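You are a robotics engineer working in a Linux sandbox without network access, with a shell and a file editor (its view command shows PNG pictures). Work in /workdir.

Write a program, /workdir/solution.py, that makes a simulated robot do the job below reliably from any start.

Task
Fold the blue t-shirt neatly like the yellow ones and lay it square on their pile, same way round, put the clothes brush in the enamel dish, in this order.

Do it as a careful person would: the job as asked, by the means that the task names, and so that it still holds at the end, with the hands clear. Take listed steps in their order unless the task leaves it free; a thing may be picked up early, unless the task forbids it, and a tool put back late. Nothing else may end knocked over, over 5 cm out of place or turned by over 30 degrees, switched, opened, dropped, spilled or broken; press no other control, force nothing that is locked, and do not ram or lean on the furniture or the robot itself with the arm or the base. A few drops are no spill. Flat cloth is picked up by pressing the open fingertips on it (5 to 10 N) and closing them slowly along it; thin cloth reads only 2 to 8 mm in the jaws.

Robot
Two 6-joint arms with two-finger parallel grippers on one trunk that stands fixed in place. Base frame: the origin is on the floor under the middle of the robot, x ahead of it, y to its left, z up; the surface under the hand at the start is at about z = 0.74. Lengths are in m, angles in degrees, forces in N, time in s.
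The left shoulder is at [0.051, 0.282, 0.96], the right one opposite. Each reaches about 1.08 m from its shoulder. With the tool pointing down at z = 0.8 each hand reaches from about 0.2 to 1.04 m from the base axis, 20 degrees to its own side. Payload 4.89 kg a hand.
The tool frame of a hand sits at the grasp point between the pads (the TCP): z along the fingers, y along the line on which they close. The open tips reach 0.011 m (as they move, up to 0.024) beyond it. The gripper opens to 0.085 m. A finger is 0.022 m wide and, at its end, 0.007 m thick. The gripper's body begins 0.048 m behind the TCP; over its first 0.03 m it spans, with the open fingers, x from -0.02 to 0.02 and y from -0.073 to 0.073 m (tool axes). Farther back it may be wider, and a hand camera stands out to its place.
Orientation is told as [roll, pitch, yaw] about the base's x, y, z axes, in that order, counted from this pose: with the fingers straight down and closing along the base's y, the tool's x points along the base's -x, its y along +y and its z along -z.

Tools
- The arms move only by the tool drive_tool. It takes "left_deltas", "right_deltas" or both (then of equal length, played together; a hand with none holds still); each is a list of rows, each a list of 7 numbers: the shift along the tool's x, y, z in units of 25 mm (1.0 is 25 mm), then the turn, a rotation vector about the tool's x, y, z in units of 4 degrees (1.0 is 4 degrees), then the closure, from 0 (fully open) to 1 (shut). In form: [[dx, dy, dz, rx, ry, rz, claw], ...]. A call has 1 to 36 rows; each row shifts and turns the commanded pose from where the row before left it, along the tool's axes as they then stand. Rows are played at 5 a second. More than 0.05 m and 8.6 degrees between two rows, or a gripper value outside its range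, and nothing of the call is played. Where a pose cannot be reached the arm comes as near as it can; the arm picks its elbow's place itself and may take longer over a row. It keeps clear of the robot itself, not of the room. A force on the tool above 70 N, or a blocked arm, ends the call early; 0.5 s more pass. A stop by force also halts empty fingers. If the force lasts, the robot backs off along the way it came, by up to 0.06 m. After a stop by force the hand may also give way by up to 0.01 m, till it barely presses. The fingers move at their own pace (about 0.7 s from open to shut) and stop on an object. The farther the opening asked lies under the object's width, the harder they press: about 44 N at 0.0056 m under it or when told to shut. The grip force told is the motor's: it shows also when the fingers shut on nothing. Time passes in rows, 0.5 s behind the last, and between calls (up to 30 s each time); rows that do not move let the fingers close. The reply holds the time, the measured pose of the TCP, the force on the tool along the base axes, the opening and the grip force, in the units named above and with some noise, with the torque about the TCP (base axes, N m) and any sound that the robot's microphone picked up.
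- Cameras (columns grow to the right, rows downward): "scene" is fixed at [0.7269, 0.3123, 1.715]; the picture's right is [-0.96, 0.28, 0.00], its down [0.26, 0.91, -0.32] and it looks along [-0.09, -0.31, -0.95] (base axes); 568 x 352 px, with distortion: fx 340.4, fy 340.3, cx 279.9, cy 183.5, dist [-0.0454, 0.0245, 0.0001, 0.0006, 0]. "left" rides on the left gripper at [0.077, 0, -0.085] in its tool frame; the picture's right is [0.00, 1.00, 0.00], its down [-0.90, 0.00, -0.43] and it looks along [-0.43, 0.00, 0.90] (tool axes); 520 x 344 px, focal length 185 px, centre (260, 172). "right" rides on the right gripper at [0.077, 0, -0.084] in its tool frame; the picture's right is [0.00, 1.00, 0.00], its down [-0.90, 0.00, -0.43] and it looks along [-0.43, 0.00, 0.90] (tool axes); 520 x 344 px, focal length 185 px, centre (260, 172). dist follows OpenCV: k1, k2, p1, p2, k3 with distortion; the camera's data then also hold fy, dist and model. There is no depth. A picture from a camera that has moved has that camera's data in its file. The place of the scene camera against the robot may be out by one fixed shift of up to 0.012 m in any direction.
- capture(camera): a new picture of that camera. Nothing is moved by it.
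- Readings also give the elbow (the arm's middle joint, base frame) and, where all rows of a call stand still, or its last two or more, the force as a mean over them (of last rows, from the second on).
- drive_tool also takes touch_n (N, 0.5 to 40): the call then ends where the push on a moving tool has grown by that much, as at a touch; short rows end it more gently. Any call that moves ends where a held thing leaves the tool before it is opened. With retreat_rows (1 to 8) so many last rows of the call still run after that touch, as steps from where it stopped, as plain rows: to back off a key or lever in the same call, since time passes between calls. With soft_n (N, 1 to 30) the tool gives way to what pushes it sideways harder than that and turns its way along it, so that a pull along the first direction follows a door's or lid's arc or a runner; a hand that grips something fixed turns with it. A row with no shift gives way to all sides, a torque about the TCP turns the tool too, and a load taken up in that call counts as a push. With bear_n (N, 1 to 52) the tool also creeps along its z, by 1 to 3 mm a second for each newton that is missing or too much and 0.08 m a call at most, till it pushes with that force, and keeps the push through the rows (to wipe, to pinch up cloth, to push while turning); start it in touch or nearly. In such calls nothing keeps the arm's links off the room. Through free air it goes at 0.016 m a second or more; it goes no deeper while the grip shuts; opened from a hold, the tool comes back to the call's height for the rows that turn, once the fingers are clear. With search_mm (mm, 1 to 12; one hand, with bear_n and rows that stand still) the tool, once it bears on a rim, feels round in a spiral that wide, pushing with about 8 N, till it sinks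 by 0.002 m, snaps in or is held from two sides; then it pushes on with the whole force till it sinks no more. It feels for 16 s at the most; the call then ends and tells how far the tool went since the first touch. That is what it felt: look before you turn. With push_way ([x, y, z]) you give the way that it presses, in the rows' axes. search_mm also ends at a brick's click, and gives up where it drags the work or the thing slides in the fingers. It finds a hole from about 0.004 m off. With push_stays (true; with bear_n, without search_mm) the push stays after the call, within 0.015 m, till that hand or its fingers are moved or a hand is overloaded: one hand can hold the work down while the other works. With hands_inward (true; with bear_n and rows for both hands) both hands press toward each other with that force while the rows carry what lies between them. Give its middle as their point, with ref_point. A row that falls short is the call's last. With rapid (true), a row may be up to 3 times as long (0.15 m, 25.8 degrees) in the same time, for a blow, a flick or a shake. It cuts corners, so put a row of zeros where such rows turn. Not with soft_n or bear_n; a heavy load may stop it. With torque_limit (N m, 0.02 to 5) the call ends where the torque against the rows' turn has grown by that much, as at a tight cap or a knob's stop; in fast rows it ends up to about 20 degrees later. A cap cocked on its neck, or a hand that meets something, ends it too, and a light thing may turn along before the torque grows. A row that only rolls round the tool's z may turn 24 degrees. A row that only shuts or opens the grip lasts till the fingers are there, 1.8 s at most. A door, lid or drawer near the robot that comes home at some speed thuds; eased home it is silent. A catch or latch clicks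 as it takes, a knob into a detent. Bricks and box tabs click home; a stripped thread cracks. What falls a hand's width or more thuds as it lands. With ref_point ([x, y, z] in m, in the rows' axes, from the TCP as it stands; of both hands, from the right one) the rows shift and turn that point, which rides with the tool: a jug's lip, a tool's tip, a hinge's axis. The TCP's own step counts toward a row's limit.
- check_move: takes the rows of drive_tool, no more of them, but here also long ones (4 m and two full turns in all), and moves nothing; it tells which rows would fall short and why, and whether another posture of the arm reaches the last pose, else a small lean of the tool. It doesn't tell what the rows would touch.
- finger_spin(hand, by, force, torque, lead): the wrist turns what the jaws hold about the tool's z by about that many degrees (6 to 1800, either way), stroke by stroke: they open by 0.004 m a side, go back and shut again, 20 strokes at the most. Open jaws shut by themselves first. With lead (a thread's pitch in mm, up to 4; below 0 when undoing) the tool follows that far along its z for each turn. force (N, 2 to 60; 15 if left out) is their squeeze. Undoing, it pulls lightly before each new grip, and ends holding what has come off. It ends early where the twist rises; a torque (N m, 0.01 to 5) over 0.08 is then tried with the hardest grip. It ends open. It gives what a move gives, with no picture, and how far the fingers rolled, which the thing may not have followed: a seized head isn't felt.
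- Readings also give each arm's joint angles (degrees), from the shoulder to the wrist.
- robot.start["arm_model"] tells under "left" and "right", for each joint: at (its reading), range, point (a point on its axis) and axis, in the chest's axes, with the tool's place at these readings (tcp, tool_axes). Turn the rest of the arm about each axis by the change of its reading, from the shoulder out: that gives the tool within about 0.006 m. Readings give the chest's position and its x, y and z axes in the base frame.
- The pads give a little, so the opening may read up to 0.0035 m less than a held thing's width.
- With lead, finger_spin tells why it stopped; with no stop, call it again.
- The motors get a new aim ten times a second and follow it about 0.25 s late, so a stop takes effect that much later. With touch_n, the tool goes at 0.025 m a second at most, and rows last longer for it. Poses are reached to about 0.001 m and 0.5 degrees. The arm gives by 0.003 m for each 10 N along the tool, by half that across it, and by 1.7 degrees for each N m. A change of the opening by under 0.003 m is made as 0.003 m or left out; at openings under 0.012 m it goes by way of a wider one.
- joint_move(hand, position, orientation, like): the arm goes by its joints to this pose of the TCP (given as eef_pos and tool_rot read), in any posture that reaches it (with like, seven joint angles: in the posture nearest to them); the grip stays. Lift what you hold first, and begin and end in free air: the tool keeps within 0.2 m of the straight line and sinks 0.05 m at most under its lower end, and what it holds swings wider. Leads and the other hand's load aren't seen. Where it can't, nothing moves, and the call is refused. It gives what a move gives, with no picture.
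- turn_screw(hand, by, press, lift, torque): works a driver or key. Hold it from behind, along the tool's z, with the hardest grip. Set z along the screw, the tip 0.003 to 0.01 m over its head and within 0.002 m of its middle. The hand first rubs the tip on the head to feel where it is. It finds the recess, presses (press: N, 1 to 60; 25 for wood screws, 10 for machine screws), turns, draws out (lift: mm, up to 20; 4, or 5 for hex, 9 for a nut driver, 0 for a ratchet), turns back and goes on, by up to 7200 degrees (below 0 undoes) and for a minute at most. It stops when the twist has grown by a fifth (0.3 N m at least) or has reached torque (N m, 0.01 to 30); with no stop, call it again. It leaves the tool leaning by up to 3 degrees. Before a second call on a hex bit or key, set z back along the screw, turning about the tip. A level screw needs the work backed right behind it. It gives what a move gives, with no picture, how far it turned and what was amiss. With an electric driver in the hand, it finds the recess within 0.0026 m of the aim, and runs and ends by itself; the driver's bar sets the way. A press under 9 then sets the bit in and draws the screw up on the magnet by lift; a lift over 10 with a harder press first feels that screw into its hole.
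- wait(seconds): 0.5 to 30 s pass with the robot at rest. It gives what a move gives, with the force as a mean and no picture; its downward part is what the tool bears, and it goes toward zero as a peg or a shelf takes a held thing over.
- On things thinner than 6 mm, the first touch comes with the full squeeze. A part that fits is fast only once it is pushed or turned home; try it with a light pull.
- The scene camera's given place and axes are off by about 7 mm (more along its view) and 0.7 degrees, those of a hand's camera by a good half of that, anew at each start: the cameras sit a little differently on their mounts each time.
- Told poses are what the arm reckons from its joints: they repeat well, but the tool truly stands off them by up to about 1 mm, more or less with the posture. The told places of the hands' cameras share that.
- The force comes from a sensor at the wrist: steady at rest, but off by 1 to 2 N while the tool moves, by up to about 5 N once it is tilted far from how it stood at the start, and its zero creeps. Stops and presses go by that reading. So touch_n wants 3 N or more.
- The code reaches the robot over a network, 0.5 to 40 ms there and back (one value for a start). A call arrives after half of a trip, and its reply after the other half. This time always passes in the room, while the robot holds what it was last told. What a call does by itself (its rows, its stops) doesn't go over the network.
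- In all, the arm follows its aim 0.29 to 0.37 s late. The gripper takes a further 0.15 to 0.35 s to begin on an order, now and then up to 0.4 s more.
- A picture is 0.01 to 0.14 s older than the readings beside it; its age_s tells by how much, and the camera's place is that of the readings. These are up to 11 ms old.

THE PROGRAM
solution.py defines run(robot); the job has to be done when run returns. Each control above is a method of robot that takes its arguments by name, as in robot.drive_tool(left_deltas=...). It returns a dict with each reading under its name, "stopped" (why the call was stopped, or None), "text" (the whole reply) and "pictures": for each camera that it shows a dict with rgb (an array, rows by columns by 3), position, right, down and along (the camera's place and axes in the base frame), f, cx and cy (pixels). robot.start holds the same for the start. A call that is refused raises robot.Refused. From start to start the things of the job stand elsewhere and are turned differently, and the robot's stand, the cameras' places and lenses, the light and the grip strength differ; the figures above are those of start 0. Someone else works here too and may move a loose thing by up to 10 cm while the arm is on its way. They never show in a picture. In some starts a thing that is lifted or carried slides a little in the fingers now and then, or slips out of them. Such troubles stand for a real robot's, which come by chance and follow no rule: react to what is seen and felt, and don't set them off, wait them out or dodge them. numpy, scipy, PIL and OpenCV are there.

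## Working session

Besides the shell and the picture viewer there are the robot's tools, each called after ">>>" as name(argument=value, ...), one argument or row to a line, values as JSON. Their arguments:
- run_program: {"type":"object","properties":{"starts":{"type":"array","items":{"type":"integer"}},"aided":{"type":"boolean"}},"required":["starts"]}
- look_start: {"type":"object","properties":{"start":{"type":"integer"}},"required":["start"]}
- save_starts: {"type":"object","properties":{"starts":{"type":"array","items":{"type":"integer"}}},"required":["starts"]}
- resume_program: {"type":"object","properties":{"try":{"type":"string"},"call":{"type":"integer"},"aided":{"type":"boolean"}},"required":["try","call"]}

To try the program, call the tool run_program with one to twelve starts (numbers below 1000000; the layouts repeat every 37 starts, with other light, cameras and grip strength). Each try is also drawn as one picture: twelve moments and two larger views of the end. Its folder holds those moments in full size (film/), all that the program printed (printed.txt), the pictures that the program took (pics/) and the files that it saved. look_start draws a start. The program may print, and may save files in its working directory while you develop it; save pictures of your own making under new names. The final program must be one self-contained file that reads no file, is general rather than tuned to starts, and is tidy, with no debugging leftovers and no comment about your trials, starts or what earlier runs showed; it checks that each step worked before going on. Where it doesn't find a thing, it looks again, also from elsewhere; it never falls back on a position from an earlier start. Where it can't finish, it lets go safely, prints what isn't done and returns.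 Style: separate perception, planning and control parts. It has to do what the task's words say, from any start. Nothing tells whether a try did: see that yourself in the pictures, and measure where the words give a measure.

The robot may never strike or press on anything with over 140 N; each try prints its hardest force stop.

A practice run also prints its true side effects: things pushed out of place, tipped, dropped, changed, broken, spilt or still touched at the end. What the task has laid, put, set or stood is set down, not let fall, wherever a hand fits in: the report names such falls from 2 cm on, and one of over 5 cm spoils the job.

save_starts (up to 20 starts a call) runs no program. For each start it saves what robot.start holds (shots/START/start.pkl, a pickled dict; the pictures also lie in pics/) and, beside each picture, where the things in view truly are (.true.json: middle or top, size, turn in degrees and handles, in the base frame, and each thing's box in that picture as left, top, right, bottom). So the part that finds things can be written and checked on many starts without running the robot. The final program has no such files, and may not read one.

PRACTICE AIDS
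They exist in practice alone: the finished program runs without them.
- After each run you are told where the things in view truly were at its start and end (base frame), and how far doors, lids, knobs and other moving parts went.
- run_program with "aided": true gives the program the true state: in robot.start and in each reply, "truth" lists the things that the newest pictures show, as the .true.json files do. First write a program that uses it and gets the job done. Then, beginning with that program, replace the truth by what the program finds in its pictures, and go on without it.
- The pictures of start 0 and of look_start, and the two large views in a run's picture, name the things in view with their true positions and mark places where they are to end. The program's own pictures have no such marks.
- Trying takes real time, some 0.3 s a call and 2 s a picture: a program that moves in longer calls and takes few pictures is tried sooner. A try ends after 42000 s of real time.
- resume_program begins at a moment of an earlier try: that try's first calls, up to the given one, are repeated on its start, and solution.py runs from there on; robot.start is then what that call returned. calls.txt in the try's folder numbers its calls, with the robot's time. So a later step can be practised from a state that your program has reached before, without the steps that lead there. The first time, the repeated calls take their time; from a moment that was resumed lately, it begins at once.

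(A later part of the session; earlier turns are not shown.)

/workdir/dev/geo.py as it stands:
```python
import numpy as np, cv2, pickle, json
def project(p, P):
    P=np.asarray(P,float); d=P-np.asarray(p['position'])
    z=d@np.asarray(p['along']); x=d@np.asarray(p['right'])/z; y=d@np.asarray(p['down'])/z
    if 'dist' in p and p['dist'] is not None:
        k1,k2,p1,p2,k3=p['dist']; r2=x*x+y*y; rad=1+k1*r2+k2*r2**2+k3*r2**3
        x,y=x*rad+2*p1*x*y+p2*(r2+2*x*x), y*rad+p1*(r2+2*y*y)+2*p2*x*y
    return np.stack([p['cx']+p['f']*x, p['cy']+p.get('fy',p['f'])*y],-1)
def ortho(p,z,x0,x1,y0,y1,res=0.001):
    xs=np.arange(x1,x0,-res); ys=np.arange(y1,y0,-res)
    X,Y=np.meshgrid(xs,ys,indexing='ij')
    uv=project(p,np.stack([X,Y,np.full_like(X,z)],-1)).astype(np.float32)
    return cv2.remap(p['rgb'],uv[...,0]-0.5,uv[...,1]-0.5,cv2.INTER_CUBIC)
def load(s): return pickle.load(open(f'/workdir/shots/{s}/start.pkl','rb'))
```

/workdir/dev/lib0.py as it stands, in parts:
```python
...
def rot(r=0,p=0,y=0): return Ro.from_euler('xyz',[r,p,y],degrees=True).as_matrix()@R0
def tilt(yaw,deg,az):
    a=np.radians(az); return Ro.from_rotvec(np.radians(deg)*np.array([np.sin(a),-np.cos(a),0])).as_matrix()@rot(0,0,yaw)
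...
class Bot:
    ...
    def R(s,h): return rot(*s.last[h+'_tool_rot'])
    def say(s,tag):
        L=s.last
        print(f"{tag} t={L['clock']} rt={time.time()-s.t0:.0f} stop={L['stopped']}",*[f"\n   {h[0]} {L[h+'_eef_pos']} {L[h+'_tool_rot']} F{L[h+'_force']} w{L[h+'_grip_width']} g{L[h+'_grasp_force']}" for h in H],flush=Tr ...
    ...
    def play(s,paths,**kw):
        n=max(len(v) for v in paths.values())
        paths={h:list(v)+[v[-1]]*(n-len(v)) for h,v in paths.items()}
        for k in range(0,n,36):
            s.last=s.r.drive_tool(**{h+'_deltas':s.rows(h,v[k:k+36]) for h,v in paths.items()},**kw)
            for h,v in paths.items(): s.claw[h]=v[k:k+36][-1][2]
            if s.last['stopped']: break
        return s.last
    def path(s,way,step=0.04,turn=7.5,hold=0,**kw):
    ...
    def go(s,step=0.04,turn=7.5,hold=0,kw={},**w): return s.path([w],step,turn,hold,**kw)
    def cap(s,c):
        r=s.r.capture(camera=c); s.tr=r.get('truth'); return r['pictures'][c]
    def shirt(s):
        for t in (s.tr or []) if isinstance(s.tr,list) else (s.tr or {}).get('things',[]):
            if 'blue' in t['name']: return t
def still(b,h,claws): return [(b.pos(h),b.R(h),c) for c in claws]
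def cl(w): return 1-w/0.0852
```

View /workdir/runs/004_start0/film.png

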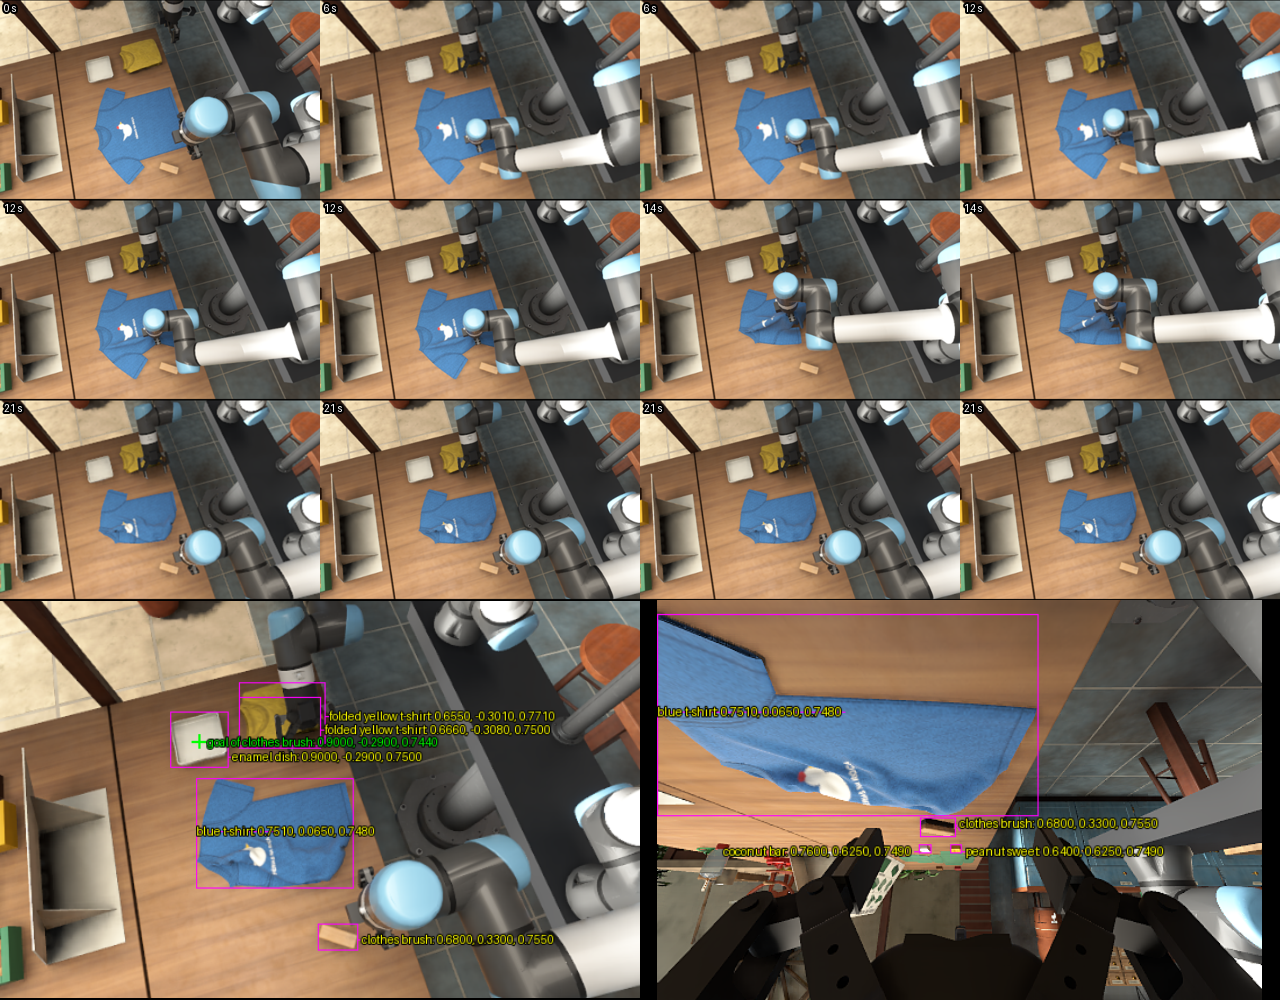

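View /workdir/view/m.png

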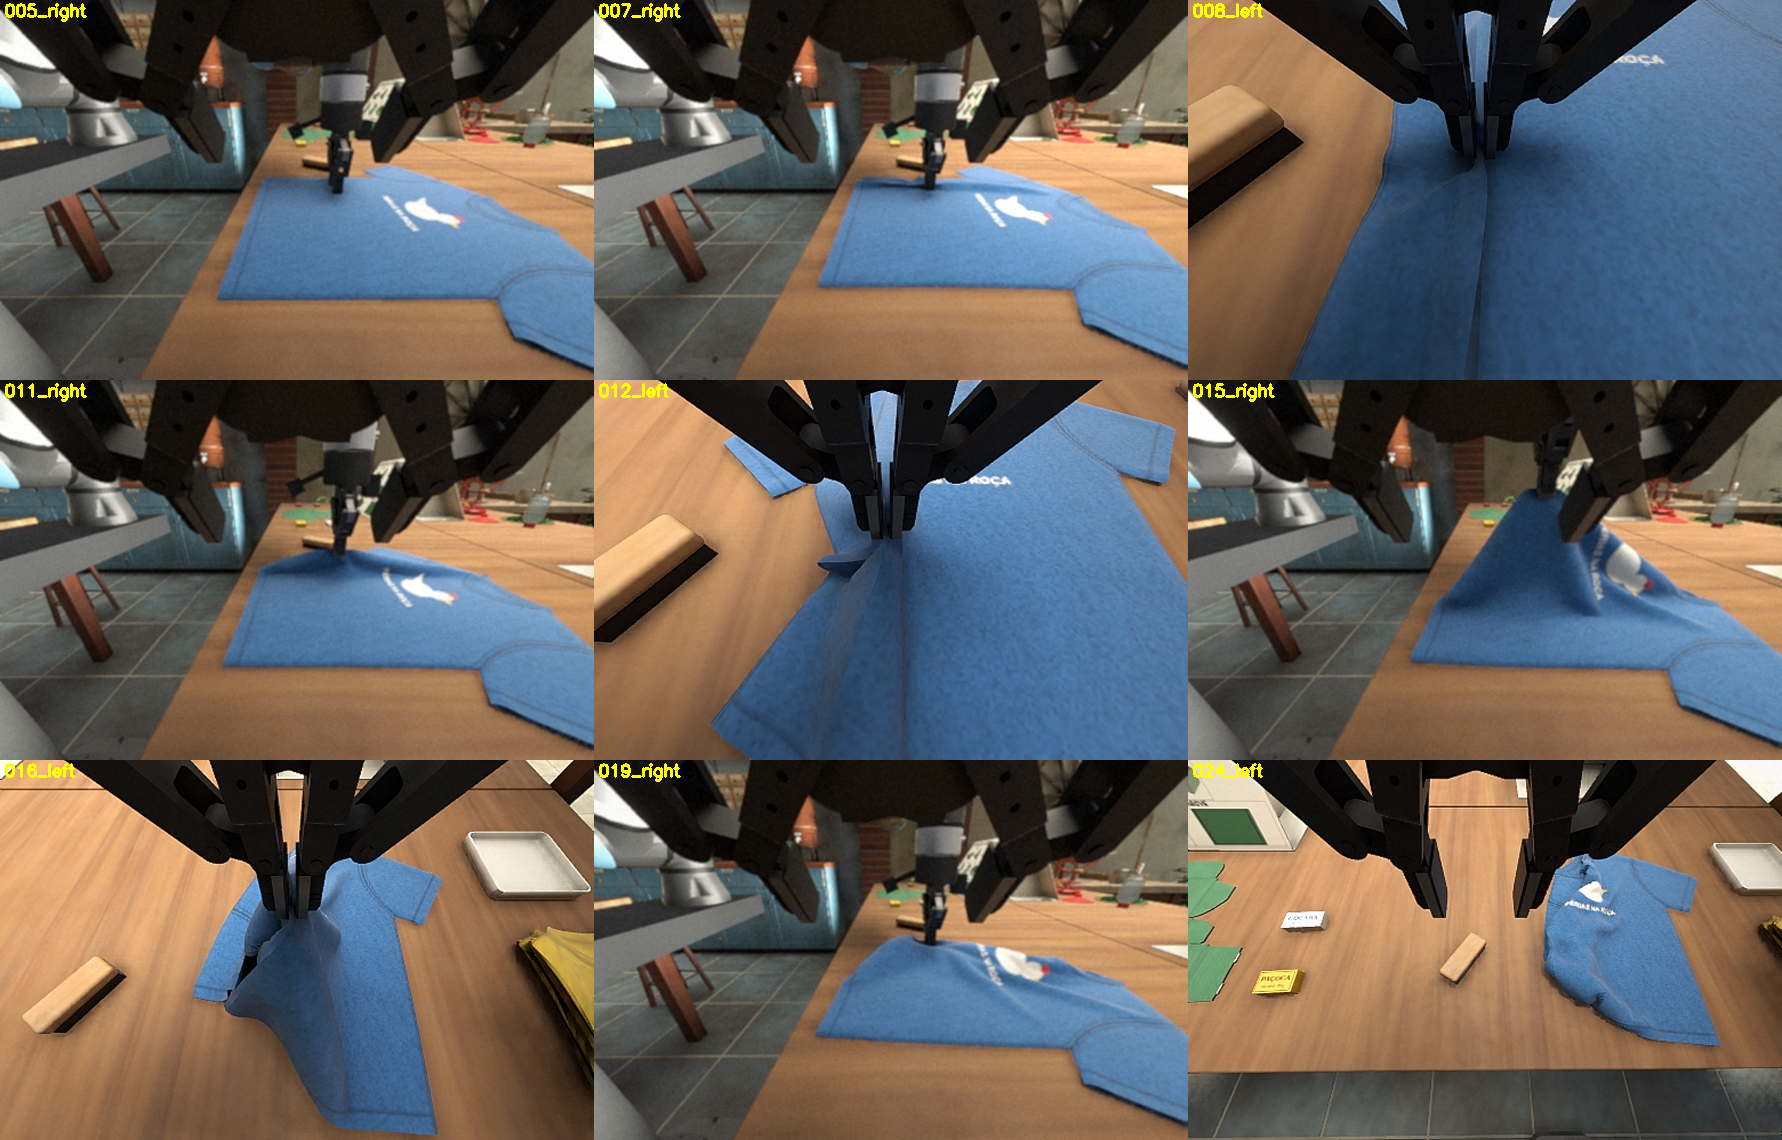

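```bash
cd /workdir
cat >> dev/lib0.py <<'E'
TZ=0.742
def tcp(tip,R):
    "TCP for a fingertip whose lowest corner is at height tip[2]"
    return np.array(tip,float)+[0,0,0.011*abs(R[2,0])]-0.024*R[:,2]
def truth(r,name):
    t=r.get('truth'); t=t if isinstance(t,list) else t['things']
    return [x for x in t if name in x['name']]
def show(b,tag):
    t=b.shirt(); print(tag,{k:v for k,v in (t or {}).items() if k in('centre','own_corners','top_z','neck','lies_open','corners')},flush=True)
def pinch(b,tips,Rs,w0,F,n=6):
    b.path([{h:(tcp([*tips[h],TZ+0.05],Rs[h]),Rs[h],cl(w0)) for h in tips},{h:(tcp([*tips[h],TZ+0.003],Rs[h]),) for h in tips}]); b.say('down')
    b.play({h:still(b,h,[cl(w0)]*3+list(np.linspace(cl(w0),1,n+1))[1:]+[1]*2) for h in tips},bear_n=F); b.say('pinched')
E
cat > dev/e2.py <<'E'
VAR={0.6125:dict(w0=0.03,F=8,drag=0.04,inset=0.02),0.6498:dict(w0=0.045,F=10,drag=0.02,inset=0.02),0.6374:dict(w0=0.022,F=8,drag=0.04,inset=0.012)}
def side(b,x0,yf,s,V):
    Rs={'left':tilt(0,25,0),'right':rot()}
    xs={'left':x0+0.395,'right':x0+V['inset']}
    pinch(b,{h:(xs[h],yf) for h in H},Rs,V['w0'],V['F'])
    b.cap('right')
    def at(v,z): return {h:(tcp([xs[h],yf+s*v,TZ+z],Rs[h]),Rs[h]) for h in H}
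    b.path([at(-0.005,0.02),at(-0.06,0.09),at(-0.15,0.175)],step=0.025); b.say('top'); b.cap('right'); b.cap('left'); b.cap('scene'); show(b,'top')
    d=V['drag']
    b.path([at(-0.13,0.14),at(-0.05+d/2,0.05)],step=0.022); b.say('mid'); b.cap('right')
    b.path([at(-0.015+d,0.012)],step=0.018); b.say('laid'); b.cap('right')
    b.path([{h:(None,None,cl(0.025)) for h in H}],hold=2)
    b.path([at(-0.005+d,0.06),at(d,0.2)]); b.say('off'); b.cap('right'); b.cap('left'); b.cap('scene'); show(b,'off')
def run(robot):
    b=Bot(robot); V=VAR[robot.start['left_eef_pos'][0]]; print(V,time.time())
    t=truth(robot.start,'blue')[0]; x0=t['own_corners'][0][0]; c=t['neck'][1]
    b.go(left=([x0+0.33,c+0.1,0.95],tilt(0,25,0),cl(V['w0'])),right=([x0+0.02,c+0.0,0.92],rot(),cl(V['w0'])))
    side(b,x0,c+0.0945,1,V)
    print(time.time())
E
cat dev/lib0.py dev/e2.py > solution.py
```

```text
(no output)
```

>>> run_program(
  starts=[0,5,6],
  aided=true,
)

```text
start 0: the program ran to its end; ended at 28 s after 17 calls; force stops 0; side effects: none; picture: runs/005_start0/film.png
truly, at the start (base frame, m): blue t-shirt middle [0.776, 0.09, 0.742], its own corners (two of the hem, then the upper outer ends) [[0.545, 0.257, 0.742], [0.545, -0.076, 0.742], [0.891, -0.162, 0.743], [0.891, 0.342, 0.743]], the middle of its top edge [0.979, 0.09, 0.742], 100% lying open; clothes brush middle [0.68, 0.33, 0.755], turned -124.0 degrees; enamel dish top [0.9, -0.29, 0.744], turned -90.0 degrees; folded yellow t-shirt middle [0.655, -0.301, 0.771], turned -88.0 degrees; folded yellow t-shirt middle [0.666, -0.308, 0.75], turned -91.0 degrees
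truly, at the end (base frame, m): blue t-shirt middle [0.777, 0.099, 0.745], its own corners (two of the hem, then the upper outer ends) [[0.544, 0.163, 0.742], [0.546, -0.038, 0.742], [0.894, -0.121, 0.742], [0.88, 0.091, 0.741]], the middle of its top edge [0.976, 0.133, 0.742], 79% lying open; clothes brush middle [0.68, 0.33, 0.755], turned -124.0 degrees; enamel dish top [0.9, -0.29, 0.744], turned -90.0 degrees
{'w0': 0.03, 'F': 8, 'drag': 0.04, 'inset': 0.02} 1798474058.0797052
down t=4.2 rt=17 stop=None 
   l [0.9312, 0.1842, 0.7715] [0.0, -25.2, -0.3] F[0.0, -2.2, -0.5] w0.03 g0.0 
   r [0.5662, 0.1846, 0.7684] [-0.3, -0.2, -0.1] F[-0.2, 0.2, -0.1] w0.0295 g0.1
pinched t=17.9 rt=670 stop=None 
   l [0.9357, 0.1843, 0.7677] [-0.1, -25.3, -0.2] F[-1.9, -2.2, 9.3] w0.0036 g10.7 
   r [0.5667, 0.1844, 0.7665] [0.1, -0.3, -0.1] F[1.8, -0.4, 6.5] w0.0041 g26.6
top t=20.5 rt=809 stop=None 
   l [0.9299, 0.0346, 0.9376] [0.1, -24.7, 0.2] F[-0.1, -1.4, -0.5] w0.0036 g10.1 
   r [0.5646, 0.0349, 0.937] [-0.3, 0.0, 0.4] F[0.2, 0.1, -0.5] w0.0041 g26.9
top {'centre': [0.776, 0.013, 0.815], 'corners': [[0.542, 0.047, 0.869], [0.548, -0.068, 0.742], [0.888, -0.151, 0.743], [0.994, 0.034, 0.781]], 'top_z': 0.926, 'own_corners': [[0.542, 0.044, 0.858], [0.548, -0.068, 0.742], [0.898, -0.143, 0.743], [0.891, 0.058, 0.768]], 'lies_open': 0.4, 'neck': [0.977, 0.037, 0.833]}
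mid t=23.0 rt=918 stop=None 
   l [0.9306, 0.154, 0.8185] [-0.1, -25.3, -0.2] F[-0.3, -2.6, -0.4] w0.0036 g10.1 
   r [0.566, 0.1551, 0.8161] [0.2, -0.2, -0.2] F[-0.1, -0.4, 0.2] w0.0041 g27.0
laid t=24.5 rt=986 stop=None 
   l [0.93, 0.2095, 0.7804] [0.0, -24.8, 0.2] F[-0.2, -2.1, -0.4] w0.0036 g11.0 
   r [0.5643, 0.2094, 0.7782] [0.0, 0.0, -0.2] F[0.3, -0.6, -0.2] w0.0041 g27.8
off t=28.3 rt=1038 stop=None 
   l [0.9293, 0.2248, 0.9683] [0.0, -24.9, -0.3] F[-0.4, -2.1, -0.3] w0.0257 g0.1 
   r [0.5643, 0.2257, 0.9651] [-0.4, 0.0, 0.3] F[-0.2, -0.5, -0.8] w0.0247 g0.1
off {'centre': [0.777, 0.099, 0.745], 'corners': [[0.964, 0.221, 0.753], [0.547, 0.22, 0.748], [0.546, -0.038, 0.742], [0.894, -0.121, 0.742]], 'top_z': 0.76, 'own_corners': [[0.544, 0.163, 0.742], [0.546, -0.038, 0.742], [0.894, -0.121, 0.742], [0.88, 0.091, 0.741]], 'lies_open': 0.79, 'neck': [0.976, 0.133, 0.742]}
1798475098.9178283

start 5: the program ran to its end; ended at 18 s after 17 calls; force stops 0; side effects: none; picture: runs/005_start5/film.png
truly, at the start (base frame, m): blue t-shirt middle [0.776, 0.09, 0.742], its own corners (two of the hem, then the upper outer ends) [[0.545, 0.257, 0.742], [0.545, -0.076, 0.742], [0.891, -0.162, 0.743], [0.891, 0.342, 0.743]], the middle of its top edge [0.979, 0.09, 0.742], 100% lying open; clothes brush middle [0.599, 0.386, 0.755], turned 178.0 degrees; enamel dish top [0.9, -0.29, 0.744], turned -90.0 degrees; folded yellow t-shirt middle [0.669, -0.281, 0.771], turned -89.0 degrees; folded yellow t-shirt middle [0.68, -0.289, 0.75], turned -92.0 degrees; peanut sweet middle [0.64, 0.625, 0.749], turned -87.0 degrees; coconut bar middle [0.76, 0.625, 0.749], turned -87.0 degrees; green mailer right inner wall middle [0.661, 0.753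, 0.741], turned to 0.0 degrees (shut 90.0, open 0.0); enamel dish middle [0.9, -0.29, 0.75], turned -90.0 degrees; green mailer right wall top middle [0.661, 0.785, 0.741], turned to 0.0 degrees (shut 90.0, open 0.0)
truly, at the end (base frame, m): blue t-shirt middle [0.776, 0.088, 0.745], its own corners (two of the hem, then the upper outer ends) [[0.544, 0.155, 0.742], [0.545, -0.048, 0.742], [0.892, -0.134, 0.742], [0.88, 0.088, 0.741]], the middle of its top edge [0.976, 0.119, 0.742], 79% lying open; clothes brush middle [0.599, 0.386, 0.755], turned 178.0 degrees; enamel dish top [0.9, -0.29, 0.744], turned -90.0 degrees; leaflet middle [1.276, -0.01, 0.873], turned 90.0 degrees
truly, parts that move: green mailer right inner wall turns from 90 (shut) to 0 (open) degrees: 0 at the start, 0 to 0 on the way, 0 at the end; green mailer right wall top turns from 90 (shut) to 0 (open) degrees: 0 at the start, 0 to 0 on the way, 0 at the end
{'w0': 0.045, 'F': 10, 'drag': 0.02, 'inset': 0.02} 1798474058.692553
down t=4.4 rt=20 stop=None 
   l [0.9314, 0.1848, 0.7713] [-0.1, -25.3, -0.2] F[0.5, -2.0, 1.7] w0.0452 g0.0 
   r [0.5645, 0.1849, 0.7693] [0.0, 0.0, -0.1] F[0.0, -0.3, 0.0] w0.0448 g0.1
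pinched t=8.3 rt=250 stop=None 
   l [0.9358, 0.1838, 0.7682] [0.3, -25.4, -0.4] F[-0.6, -1.6, 10.9] w0.0042 g44.9 
   r [0.5658, 0.1848, 0.7659] [0.3, -0.2, -0.2] F[1.3, 0.5, 9.2] w0.0034 g42.4
top t=11.0 rt=397 stop=None 
   l [0.929, 0.0354, 0.9381] [-0.3, -24.9, -0.2] F[0.0, -2.1, 0.9] w0.0042 g44.8 
   r [0.5658, 0.0346, 0.9361] [-0.2, 0.3, 0.4] F[0.3, 0.1, -0.3] w0.0034 g43.4
top {'centre': [0.776, 0.014, 0.821], 'corners': [[0.545, 0.044, 0.892], [0.546, -0.057, 0.742], [0.884, -0.147, 0.743], [0.995, 0.024, 0.791]], 'top_z': 0.928, 'own_corners': [[0.543, 0.04, 0.869], [0.546, -0.057, 0.742], [0.894, -0.139, 0.742], [0.892, 0.059, 0.779]], 'lies_open': 0.38, 'neck': [0.976, 0.031, 0.844]}
mid t=13.3 rt=494 stop=None 
   l [0.9301, 0.1454, 0.819] [0.3, -25.0, 0.1] F[0.5, -2.3, 1.8] w0.0042 g44.5 
   r [0.5648, 0.145, 0.8166] [-0.1, -0.2, -0.1] F[0.7, -0.4, 0.4] w0.0034 g43.2
laid t=14.8 rt=556 stop=None 
   l [0.9296, 0.189, 0.78] [-0.2, -25.0, 0.3] F[0.3, -2.5, 1.5] w0.0042 g44.6 
   r [0.5649, 0.1889, 0.7778] [0.2, -0.1, -0.1] F[0.3, 0.1, 0.2] w0.0034 g43.0
off t=18.3 rt=643 stop=None 
   l [0.9296, 0.2046, 0.968] [-0.2, -25.0, -0.2] F[0.3, -1.7, 0.9] w0.0251 g0.1 
   r [0.5648, 0.205, 0.9665] [-0.2, 0.2, 0.4] F[-0.2, 0.1, -0.1] w0.0247 g0.0
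off {'centre': [0.776, 0.088, 0.745], 'corners': [[0.963, 0.202, 0.757], [0.55, 0.209, 0.748], [0.545, -0.048, 0.742], [0.892, -0.134, 0.742]], 'top_z': 0.761, 'own_corners': [[0.544, 0.155, 0.742], [0.545, -0.048, 0.742], [0.892, -0.134, 0.742], [0.88, 0.088, 0.741]], 'lies_open': 0.79, 'neck': [0.976, 0.119, 0.742]}
1798474704.1167796

start 6: the program ran to its end; ended at 20 s after 17 calls; force stops 0; side effects: none; picture: runs/005_start6/film.png
truly, at the start (base frame, m): blue t-shirt middle [0.776, 0.09, 0.742], its own corners (two of the hem, then the upper outer ends) [[0.545, 0.257, 0.742], [0.545, -0.076, 0.742], [0.891, -0.162, 0.743], [0.891, 0.342, 0.743]], the middle of its top edge [0.979, 0.09, 0.742], 100% lying open; clothes brush middle [0.693, 0.279, 0.755], turned -90.0 degrees; enamel dish top [0.9, -0.29, 0.744], turned -90.0 degrees; folded yellow t-shirt middle [0.658, -0.235, 0.771], turned -95.0 degrees; folded yellow t-shirt middle [0.667, -0.248, 0.75], turned -97.0 degrees; peanut sweet middle [0.64, 0.625, 0.749], turned -87.0 degrees; coconut bar middle [0.76, 0.625, 0.749], turned -87.0 degrees
truly, at the end (base frame, m): blue t-shirt middle [0.776, 0.098, 0.745], its own corners (two of the hem, then the upper outer ends) [[0.545, 0.164, 0.742], [0.544, -0.038, 0.742], [0.891, -0.126, 0.742], [0.885, 0.086, 0.741]], the middle of its top edge [0.976, 0.127, 0.742], 78% lying open; clothes brush middle [0.693, 0.279, 0.755], turned -90.0 degrees; enamel dish top [0.9, -0.29, 0.744], turned -90.0 degrees
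{'w0': 0.022, 'F': 8, 'drag': 0.04, 'inset': 0.012} 1798474056.2709002
down t=4.2 rt=16 stop=None 
   l [0.9302, 0.1841, 0.7718] [-0.2, -25.3, -0.1] F[-0.6, -0.4, -0.1] w0.022 g0.1 
   r [0.5567, 0.1842, 0.7695] [-0.1, 0.0, 0.3] F[-0.9, 0.2, 0.7] w0.0224 g0.0
pinched t=9.4 rt=342 stop=None 
   l [0.9345, 0.1834, 0.7678] [-0.2, -25.3, -0.2] F[-0.8, -1.6, 7.2] w0.0024 g42.2 
   r [0.5569, 0.1844, 0.7665] [0.3, -0.4, 0.3] F[0.8, 0.7, 7.9] w0.0036 g42.2
top t=12.1 rt=524 stop=None 
   l [0.9296, 0.0348, 0.9384] [-0.1, -25.0, -0.2] F[0.3, -0.5, -0.3] w0.0024 g41.6 
   r [0.5571, 0.0347, 0.938] [-0.3, 0.5, -0.1] F[-0.6, -0.2, 0.3] w0.0032 g42.0
top {'centre': [0.777, 0.01, 0.815], 'corners': [[0.99, 0.028, 0.885], [0.545, 0.048, 0.866], [0.545, -0.067, 0.742], [0.892, -0.153, 0.742]], 'top_z': 0.923, 'own_corners': [[0.544, 0.046, 0.854], [0.545, -0.067, 0.742], [0.892, -0.153, 0.742], [0.894, 0.061, 0.772]], 'lies_open': 0.42, 'neck': [0.977, 0.029, 0.83]}
mid t=14.6 rt=667 stop=None 
   l [0.9298, 0.1547, 0.8182] [-0.1, -25.1, 0.3] F[-0.9, -0.3, 0.1] w0.0024 g41.5 
   r [0.5571, 0.1553, 0.8158] [-0.2, -0.1, -0.1] F[0.1, -0.1, 1.0] w0.0032 g41.9
laid t=16.0 rt=745 stop=None 
   l [0.9296, 0.2095, 0.781] [0.4, -24.5, -0.4] F[-0.2, -0.2, -0.2] w0.0024 g41.6 
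   r [0.5566, 0.2094, 0.7779] [0.1, 0.1, -0.1] F[-0.1, -0.7, 0.8] w0.0032 g41.5
off t=19.7 rt=799 stop=None 
   l [0.9288, 0.2258, 0.9677] [-0.1, -25.1, 0.4] F[0.2, 0.2, -0.2] w0.0252 g0.0 
   r [0.5568, 0.2248, 0.9659] [0.2, 0.0, 0.4] F[-0.4, -0.1, 0.7] w0.0252 g0.1
off {'centre': [0.776, 0.098, 0.745], 'corners': [[0.957, 0.224, 0.744], [0.547, 0.22, 0.748], [0.544, -0.038, 0.742], [0.891, -0.126, 0.742]], 'top_z': 0.762, 'own_corners': [[0.545, 0.164, 0.742], [0.544, -0.038, 0.742], [0.891, -0.126, 0.742], [0.885, 0.086, 0.741]], 'lies_open': 0.78, 'neck': [0.976, 0.127, 0.742]}
1798474858.1300724
```

```bash
cd /workdir; ls runs; for r in $(ls runs | tail -3); do echo == $r; cat runs/$r/printed.txt; done
```

```text
002_start1
004_start0
005_start0
005_start5
005_start6
== 005_start0
{'w0': 0.03, 'F': 8, 'drag': 0.04, 'inset': 0.02} 1798474058.0797052
down t=4.2 rt=17 stop=None 
   l [0.9312, 0.1842, 0.7715] [0.0, -25.2, -0.3] F[0.0, -2.2, -0.5] w0.03 g0.0 
   r [0.5662, 0.1846, 0.7684] [-0.3, -0.2, -0.1] F[-0.2, 0.2, -0.1] w0.0295 g0.1
pinched t=17.9 rt=670 stop=None 
   l [0.9357, 0.1843, 0.7677] [-0.1, -25.3, -0.2] F[-1.9, -2.2, 9.3] w0.0036 g10.7 
   r [0.5667, 0.1844, 0.7665] [0.1, -0.3, -0.1] F[1.8, -0.4, 6.5] w0.0041 g26.6
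top t=20.5 rt=809 stop=None 
   l [0.9299, 0.0346, 0.9376] [0.1, -24.7, 0.2] F[-0.1, -1.4, -0.5] w0.0036 g10.1 
   r [0.5646, 0.0349, 0.937] [-0.3, 0.0, 0.4] F[0.2, 0.1, -0.5] w0.0041 g26.9
top {'centre': [0.776, 0.013, 0.815], 'corners': [[0.542, 0.047, 0.869], [0.548, -0.068, 0.742], [0.888, -0.151, 0.743], [0.994, 0.034, 0.781]], 'top_z': 0.926, 'own_corners': [[0.542, 0.044, 0.858], [0.548, -0.068, 0.742], [0.898, -0.143, 0.743], [0.891, 0.058, 0.768]], 'lies_open': 0.4, 'neck': [0.977, 0.037, 0.833]}
mid t=23.0 rt=918 stop=None 
   l [0.9306, 0.154, 0.8185] [-0.1, -25.3, -0.2] F[-0.3, -2.6, -0.4] w0.0036 g10.1 
   r [0.566, 0.1551, 0.8161] [0.2, -0.2, -0.2] F[-0.1, -0.4, 0.2] w0.0041 g27.0
laid t=24.5 rt=986 stop=None 
   l [0.93, 0.2095, 0.7804] [0.0, -24.8, 0.2] F[-0.2, -2.1, -0.4] w0.0036 g11.0 
   r [0.5643, 0.2094, 0.7782] [0.0, 0.0, -0.2] F[0.3, -0.6, -0.2] w0.0041 g27.8
off t=28.3 rt=1038 stop=None 
   l [0.9293, 0.2248, 0.9683] [0.0, -24.9, -0.3] F[-0.4, -2.1, -0.3] w0.0257 g0.1 
   r [0.5643, 0.2257, 0.9651] [-0.4, 0.0, 0.3] F[-0.2, -0.5, -0.8] w0.0247 g0.1
off {'centre': [0.777, 0.099, 0.745], 'corners': [[0.964, 0.221, 0.753], [0.547, 0.22, 0.748], [0.546, -0.038, 0.742], [0.894, -0.121, 0.742]], 'top_z': 0.76, 'own_corners': [[0.544, 0.163, 0.742], [0.546, -0.038, 0.742], [0.894, -0.121, 0.742], [0.88, 0.091, 0.741]], 'lies_open': 0.79, 'neck': [0.976, 0.133, 0.742]}
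1798475098.9178283
== 005_start5
{'w0': 0.045, 'F': 10, 'drag': 0.02, 'inset': 0.02} 1798474058.692553
down t=4.4 rt=20 stop=None 
   l [0.9314, 0.1848, 0.7713] [-0.1, -25.3, -0.2] F[0.5, -2.0, 1.7] w0.0452 g0.0 
   r [0.5645, 0.1849, 0.7693] [0.0, 0.0, -0.1] F[0.0, -0.3, 0.0] w0.0448 g0.1
pinched t=8.3 rt=250 stop=None 
   l [0.9358, 0.1838, 0.7682] [0.3, -25.4, -0.4] F[-0.6, -1.6, 10.9] w0.0042 g44.9 
   r [0.5658, 0.1848, 0.7659] [0.3, -0.2, -0.2] F[1.3, 0.5, 9.2] w0.0034 g42.4
top t=11.0 rt=397 stop=None 
   l [0.929, 0.0354, 0.9381] [-0.3, -24.9, -0.2] F[0.0, -2.1, 0.9] w0.0042 g44.8 
   r [0.5658, 0.0346, 0.9361] [-0.2, 0.3, 0.4] F[0.3, 0.1, -0.3] w0.0034 g43.4
top {'centre': [0.776, 0.014, 0.821], 'corners': [[0.545, 0.044, 0.892], [0.546, -0.057, 0.742], [0.884, -0.147, 0.743], [0.995, 0.024, 0.791]], 'top_z': 0.928, 'own_corners': [[0.543, 0.04, 0.869], [0.546, -0.057, 0.742], [0.894, -0.139, 0.742], [0.892, 0.059, 0.779]], 'lies_open': 0.38, 'neck': [0.976, 0.031, 0.844]}
mid t=13.3 rt=494 stop=None 
   l [0.9301, 0.1454, 0.819] [0.3, -25.0, 0.1] F[0.5, -2.3, 1.8] w0.0042 g44.5 
   r [0.5648, 0.145, 0.8166] [-0.1, -0.2, -0.1] F[0.7, -0.4, 0.4] w0.0034 g43.2
laid t=14.8 rt=556 stop=None 
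   l [0.9296, 0.189, 0.78] [-0.2, -25.0, 0.3] F[0.3, -2.5, 1.5] w0.0042 g44.6 
   r [0.5649, 0.1889, 0.7778] [0.2, -0.1, -0.1] F[0.3, 0.1, 0.2] w0.0034 g43.0
off t=18.3 rt=643 stop=None 
   l [0.9296, 0.2046, 0.968] [-0.2, -25.0, -0.2] F[0.3, -1.7, 0.9] w0.0251 g0.1 
   r [0.5648, 0.205, 0.9665] [-0.2, 0.2, 0.4] F[-0.2, 0.1, -0.1] w0.0247 g0.0
off {'centre': [0.776, 0.088, 0.745], 'corners': [[0.963, 0.202, 0.757], [0.55, 0.209, 0.748], [0.545, -0.048, 0.742], [0.892, -0.134, 0.742]], 'top_z': 0.761, 'own_corners': [[0.544, 0.155, 0.742], [0.545, -0.048, 0.742], [0.892, -0.134, 0.742], [0.88, 0.088, 0.741]], 'lies_open': 0.79, 'neck': [0.976, 0.119, 0.742]}
1798474704.1167796
== 005_start6
{'w0': 0.022, 'F': 8, 'drag': 0.04, 'inset': 0.012} 1798474056.2709002
down t=4.2 rt=16 stop=None 
   l [0.9302, 0.1841, 0.7718] [-0.2, -25.3, -0.1] F[-0.6, -0.4, -0.1] w0.022 g0.1 
   r [0.5567, 0.1842, 0.7695] [-0.1, 0.0, 0.3] F[-0.9, 0.2, 0.7] w0.0224 g0.0
pinched t=9.4 rt=342 stop=None 
   l [0.9345, 0.1834, 0.7678] [-0.2, -25.3, -0.2] F[-0.8, -1.6, 7.2] w0.0024 g42.2 
   r [0.5569, 0.1844, 0.7665] [0.3, -0.4, 0.3] F[0.8, 0.7, 7.9] w0.0036 g42.2
top t=12.1 rt=524 stop=None 
   l [0.9296, 0.0348, 0.9384] [-0.1, -25.0, -0.2] F[0.3, -0.5, -0.3] w0.0024 g41.6 
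   r [0.5571, 0.0347, 0.938] [-0.3, 0.5, -0.1] F[-0.6, -0.2, 0.3] w0.0032 g42.0
top {'centre': [0.777, 0.01, 0.815], 'corners': [[0.99, 0.028, 0.885], [0.545, 0.048, 0.866], [0.545, -0.067, 0.742], [0.892, -0.153, 0.742]], 'top_z': 0.923, 'own_corners': [[0.544, 0.046, 0.854], [0.545, -0.067, 0.742], [0.892, -0.153, 0.742], [0.894, 0.061, 0.772]], 'lies_open': 0.42, 'neck': [0.977, 0.029, 0.83]}
mid t=14.6 rt=667 stop=None 
   l [0.9298, 0.1547, 0.8182] [-0.1, -25.1, 0.3] F[-0.9, -0.3, 0.1] w0.0024 g41.5 
   r [0.5571, 0.1553, 0.8158] [-0.2, -0.1, -0.1] F[0.1, -0.1, 1.0] w0.0032 g41.9
laid t=16.0 rt=745 stop=None 
   l [0.9296, 0.2095, 0.781] [0.4, -24.5, -0.4] F[-0.2, -0.2, -0.2] w0.0024 g41.6 
   r [0.5566, 0.2094, 0.7779] [0.1, 0.1, -0.1] F[-0.1, -0.7, 0.8] w0.0032 g41.5
off t=19.7 rt=799 stop=None 
   l [0.9288, 0.2258, 0.9677] [-0.1, -25.1, 0.4] F[0.2, 0.2, -0.2] w0.0252 g0.0 
   r [0.5568, 0.2248, 0.9659] [0.2, 0.0, 0.4] F[-0.4, -0.1, 0.7] w0.0252 g0.1
off {'centre': [0.776, 0.098, 0.745], 'corners': [[0.957, 0.224, 0.744], [0.547, 0.22, 0.748], [0.544, -0.038, 0.742], [0.891, -0.126, 0.742]], 'top_z': 0.762, 'own_corners': [[0.545, 0.164, 0.742], [0.544, -0.038, 0.742], [0.891, -0.126, 0.742], [0.885, 0.086, 0.741]], 'lies_open': 0.78, 'neck': [0.976, 0.127, 0.742]}
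1798474858.1300724
```

```bash
cd /workdir; ls runs/005_start0/pics | grep png | tr '\n' ' '; python3 dev/mont.py 005_start0 3 1.1 004_r 006_r 007_l 010_r 012_r 016_r 017_l 018_s 00[5-9]_s
```

```text
000_left.png 000_right.png 000_scene.png 005_right.png 007_right.png 008_left.png 009_scene.png 011_right.png 013_right.png 017_right.png 018_left.png 019_scene.png 
```

View /workdir/runs/005_start5/film.png

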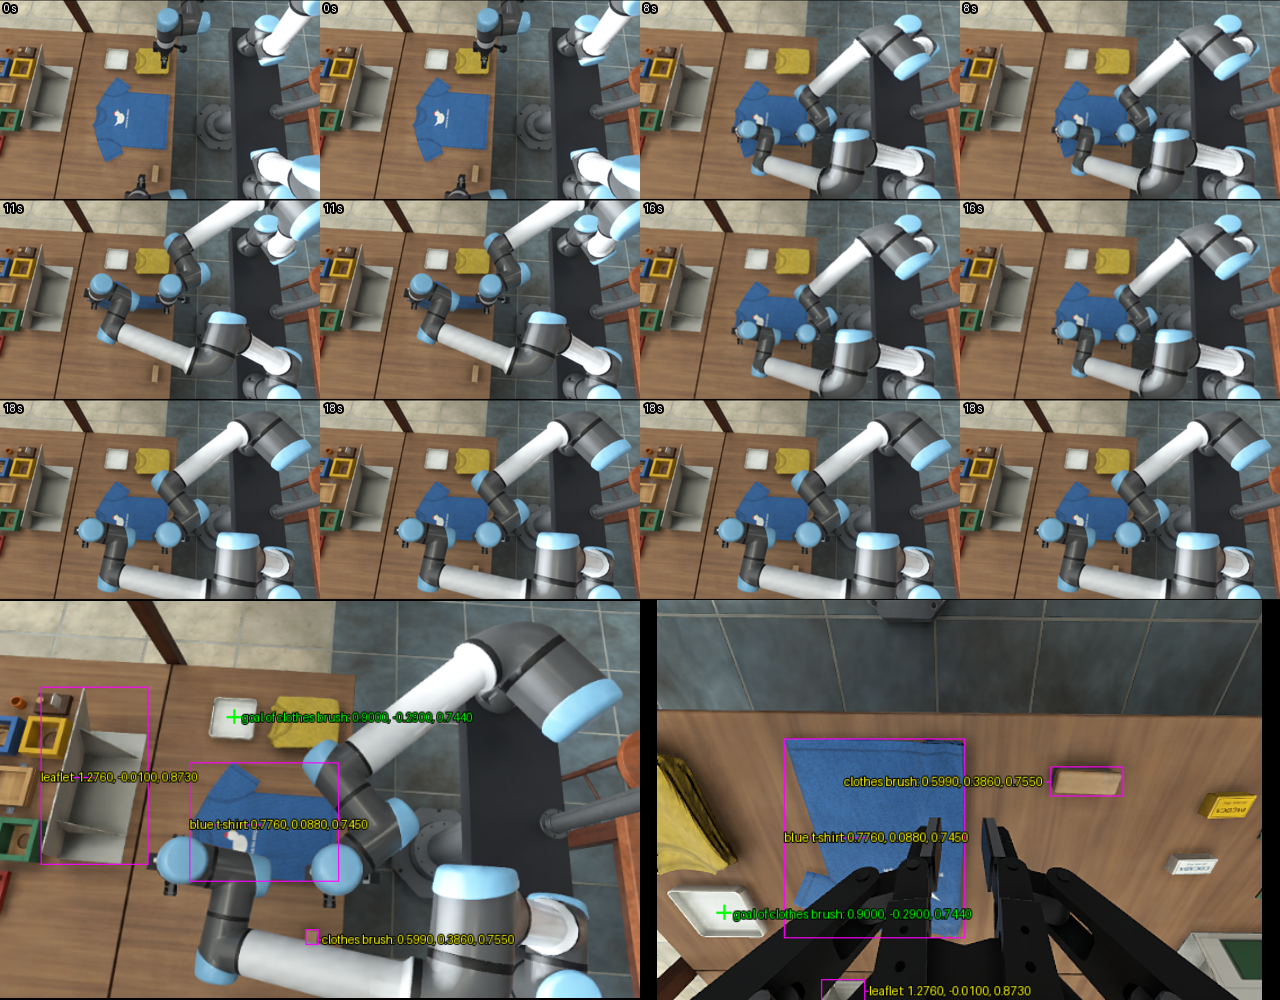

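```bash
cd /workdir; python3 dev/mont.py 005_start0 3 1.1 005_r 007_r 008_l 011_r 013_r 017_r 018_l 009_s 019_s
```

```text
(no output)
```

View /workdir/view/m.png

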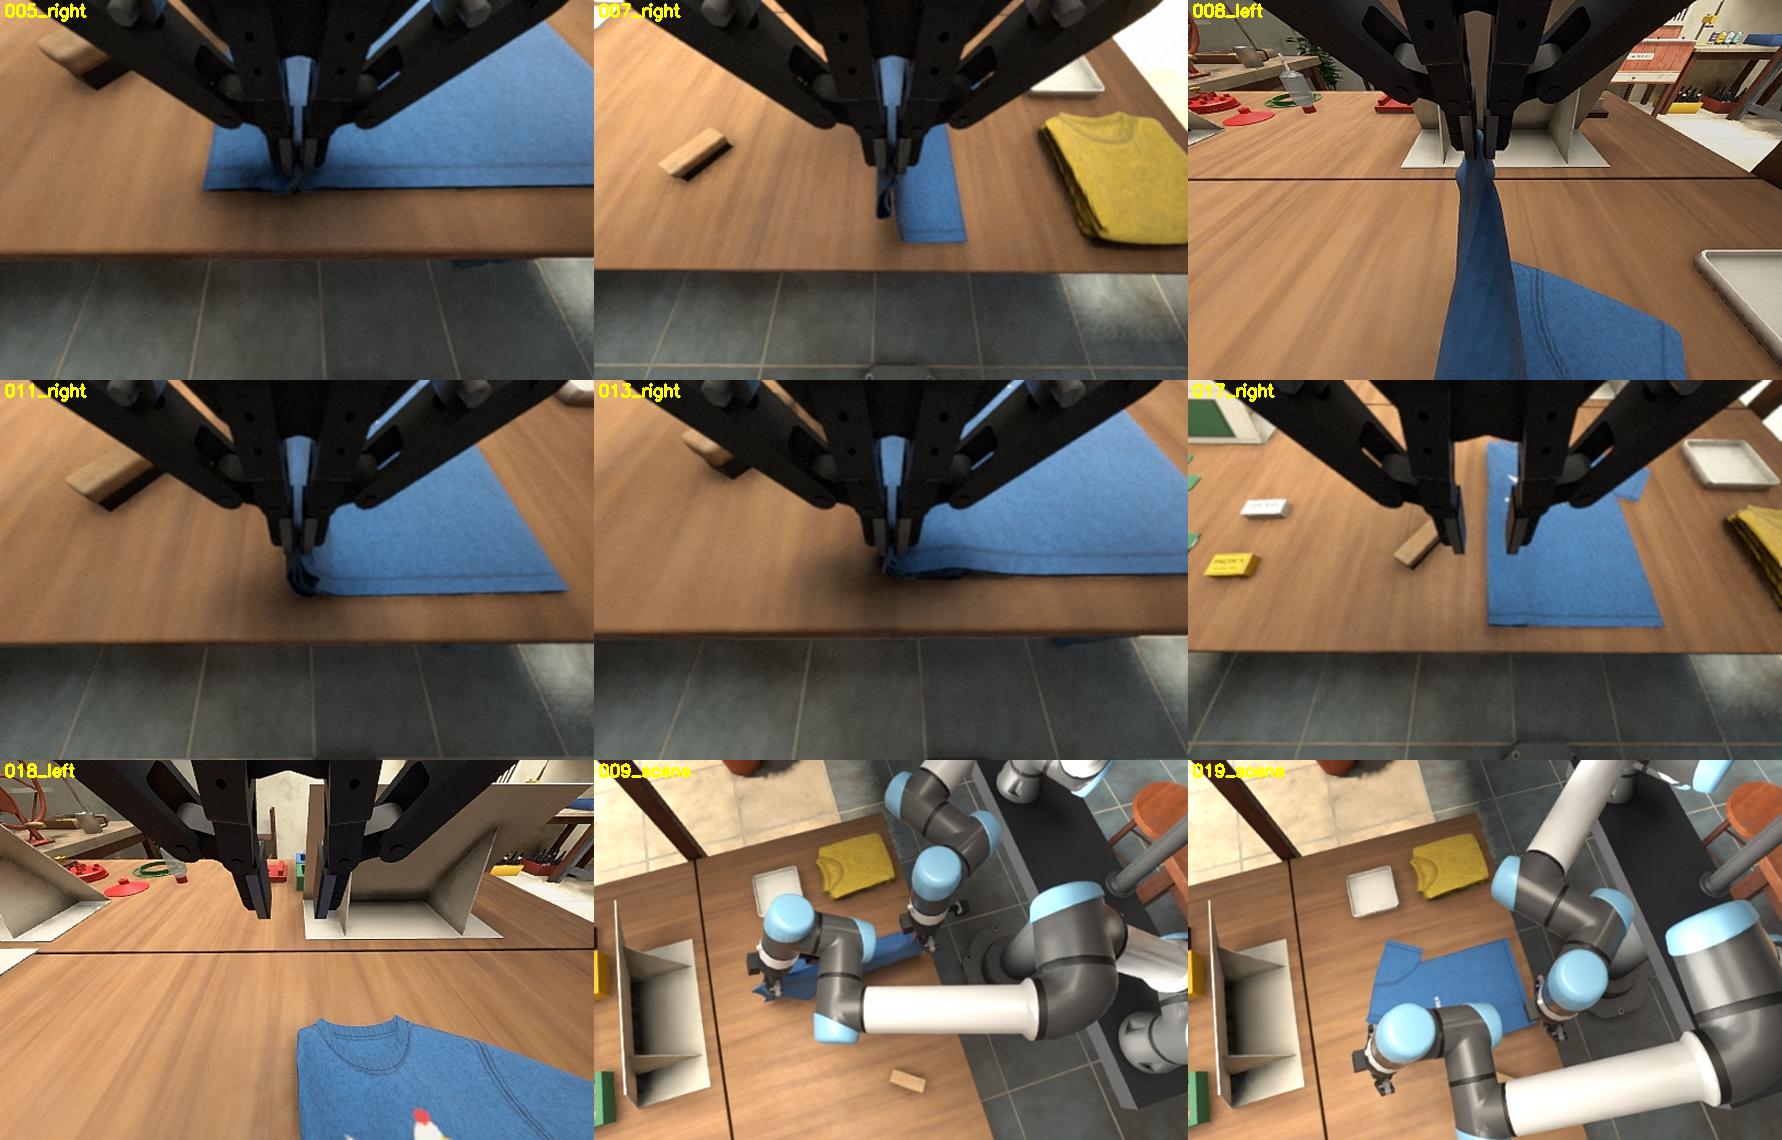

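```bash
cd /workdir
python3 -c "
import sys; sys.path.insert(0,'dev')
from geo import *
from scipy.spatial.transform import Rotation as Ro
acc=[]
for s in range(37):
    d=load(s); o=[]
    for h in ('left','right'):
        p=d['pictures'][h]; R=Ro.from_euler('xyz',d[h+'_tool_rot'],degrees=True).as_matrix()@np.diag([-1,1,-1])
        o+=[p['rgb'].shape[:2],p['f'],p['cx'],p['cy'],'dist' in p,np.round(R.T@(p['position']-np.array(d[h+'_eef_pos'])),4),np.round(R.T@p['along'],3)]
        acc.append(cv2.resize(p['rgb'],(520,344)).max(2))
    if s<10: print(s,*o,d['pictures']['scene']['rgb'].shape,d['pictures']['scene']['f'])
acc=np.array(acc)
cv2.imwrite('view/a.png',np.hstack([((acc<45).mean(0)*255).astype(np.uint8),np.median(acc,0).astype(np.uint8),acc.min(0)]))
"
```

```text
0 (344, 520) 184.8 260.0 172.0 False [ 0.0766  0.0009 -0.0842] [-0.429 -0.001  0.903] (344, 520) 184.8 260.0 172.0 False [ 0.077   0.     -0.0844] [-0.43  -0.     0.903] (352, 568, 3) 340.4
1 (344, 520) 184.8 260.0 172.0 False [ 0.0769 -0.0011 -0.0839] [-0.43  -0.001  0.903] (344, 520) 184.8 260.0 172.0 False [ 0.0774  0.0001 -0.0845] [-0.431 -0.002  0.903] (352, 568, 3) 308.5
2 (344, 520) 184.8 260.0 172.0 False [ 0.076  -0.0001 -0.0843] [-0.429  0.     0.903] (344, 520) 184.8 260.0 172.0 False [ 0.0772 -0.0003 -0.0846] [-0.43  -0.001  0.903] (352, 568, 3) 370.7
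3 (344, 520) 184.8 260.0 172.0 False [ 0.0761  0.0005 -0.084 ] [-0.43  -0.001  0.903] (344, 520) 184.8 260.0 172.0 False [ 0.0752 -0.0001 -0.0817] [-0.431 -0.     0.902] (352, 568, 3) 423.7
4 (344, 520) 184.8 260.0 172.0 False [ 0.077  -0.0004 -0.0842] [-0.43  -0.002  0.903] (344, 520) 184.8 260.0 172.0 False [ 0.0772  0.0002 -0.0848] [-0.43  -0.001  0.903] (352, 568, 3) 379.8
5 (344, 520) 184.8 260.0 172.0 False [ 0.0761 -0.0001 -0.0841] [-0.429 -0.     0.903] (344, 520) 184.8 260.0 172.0 False [ 0.0769 -0.0003 -0.0846] [-0.429 -0.     0.903] (352, 568, 3) 311.3
6 (344, 520) 184.8 260.0 172.0 False [ 0.0762 -0.0004 -0.0838] [-0.43  -0.002  0.903] (344, 520) 184.8 260.0 172.0 False [ 0.0773 -0.0004 -0.0844] [-0.431 -0.001  0.902] (352, 568, 3) 461.8
7 (344, 520) 184.8 260.0 172.0 False [ 0.0769 -0.0006 -0.084 ] [-0.43   0.001  0.903] (344, 520) 184.8 260.0 172.0 False [ 0.0775 -0.0001 -0.0846] [-0.43   0.002  0.903] (352, 568, 3) 293.6
8 (344, 520) 184.8 260.0 172.0 False [ 0.0775 -0.0002 -0.0842] [-0.431 -0.001  0.902] (344, 520) 184.8 260.0 172.0 False [ 0.0767  0.     -0.0846] [-0.431 -0.     0.903] (352, 568, 3) 455.0
9 (344, 520) 184.8 260.0 172.0 False [ 0.0771 -0.0003 -0.0839] [-0.431  0.001  0.902] (344, 520) 184.8 260.0 172.0 False [ 0.077   0.0005 -0.0847] [-0.431  0.001  0.902] (352, 568, 3) 446.8
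```

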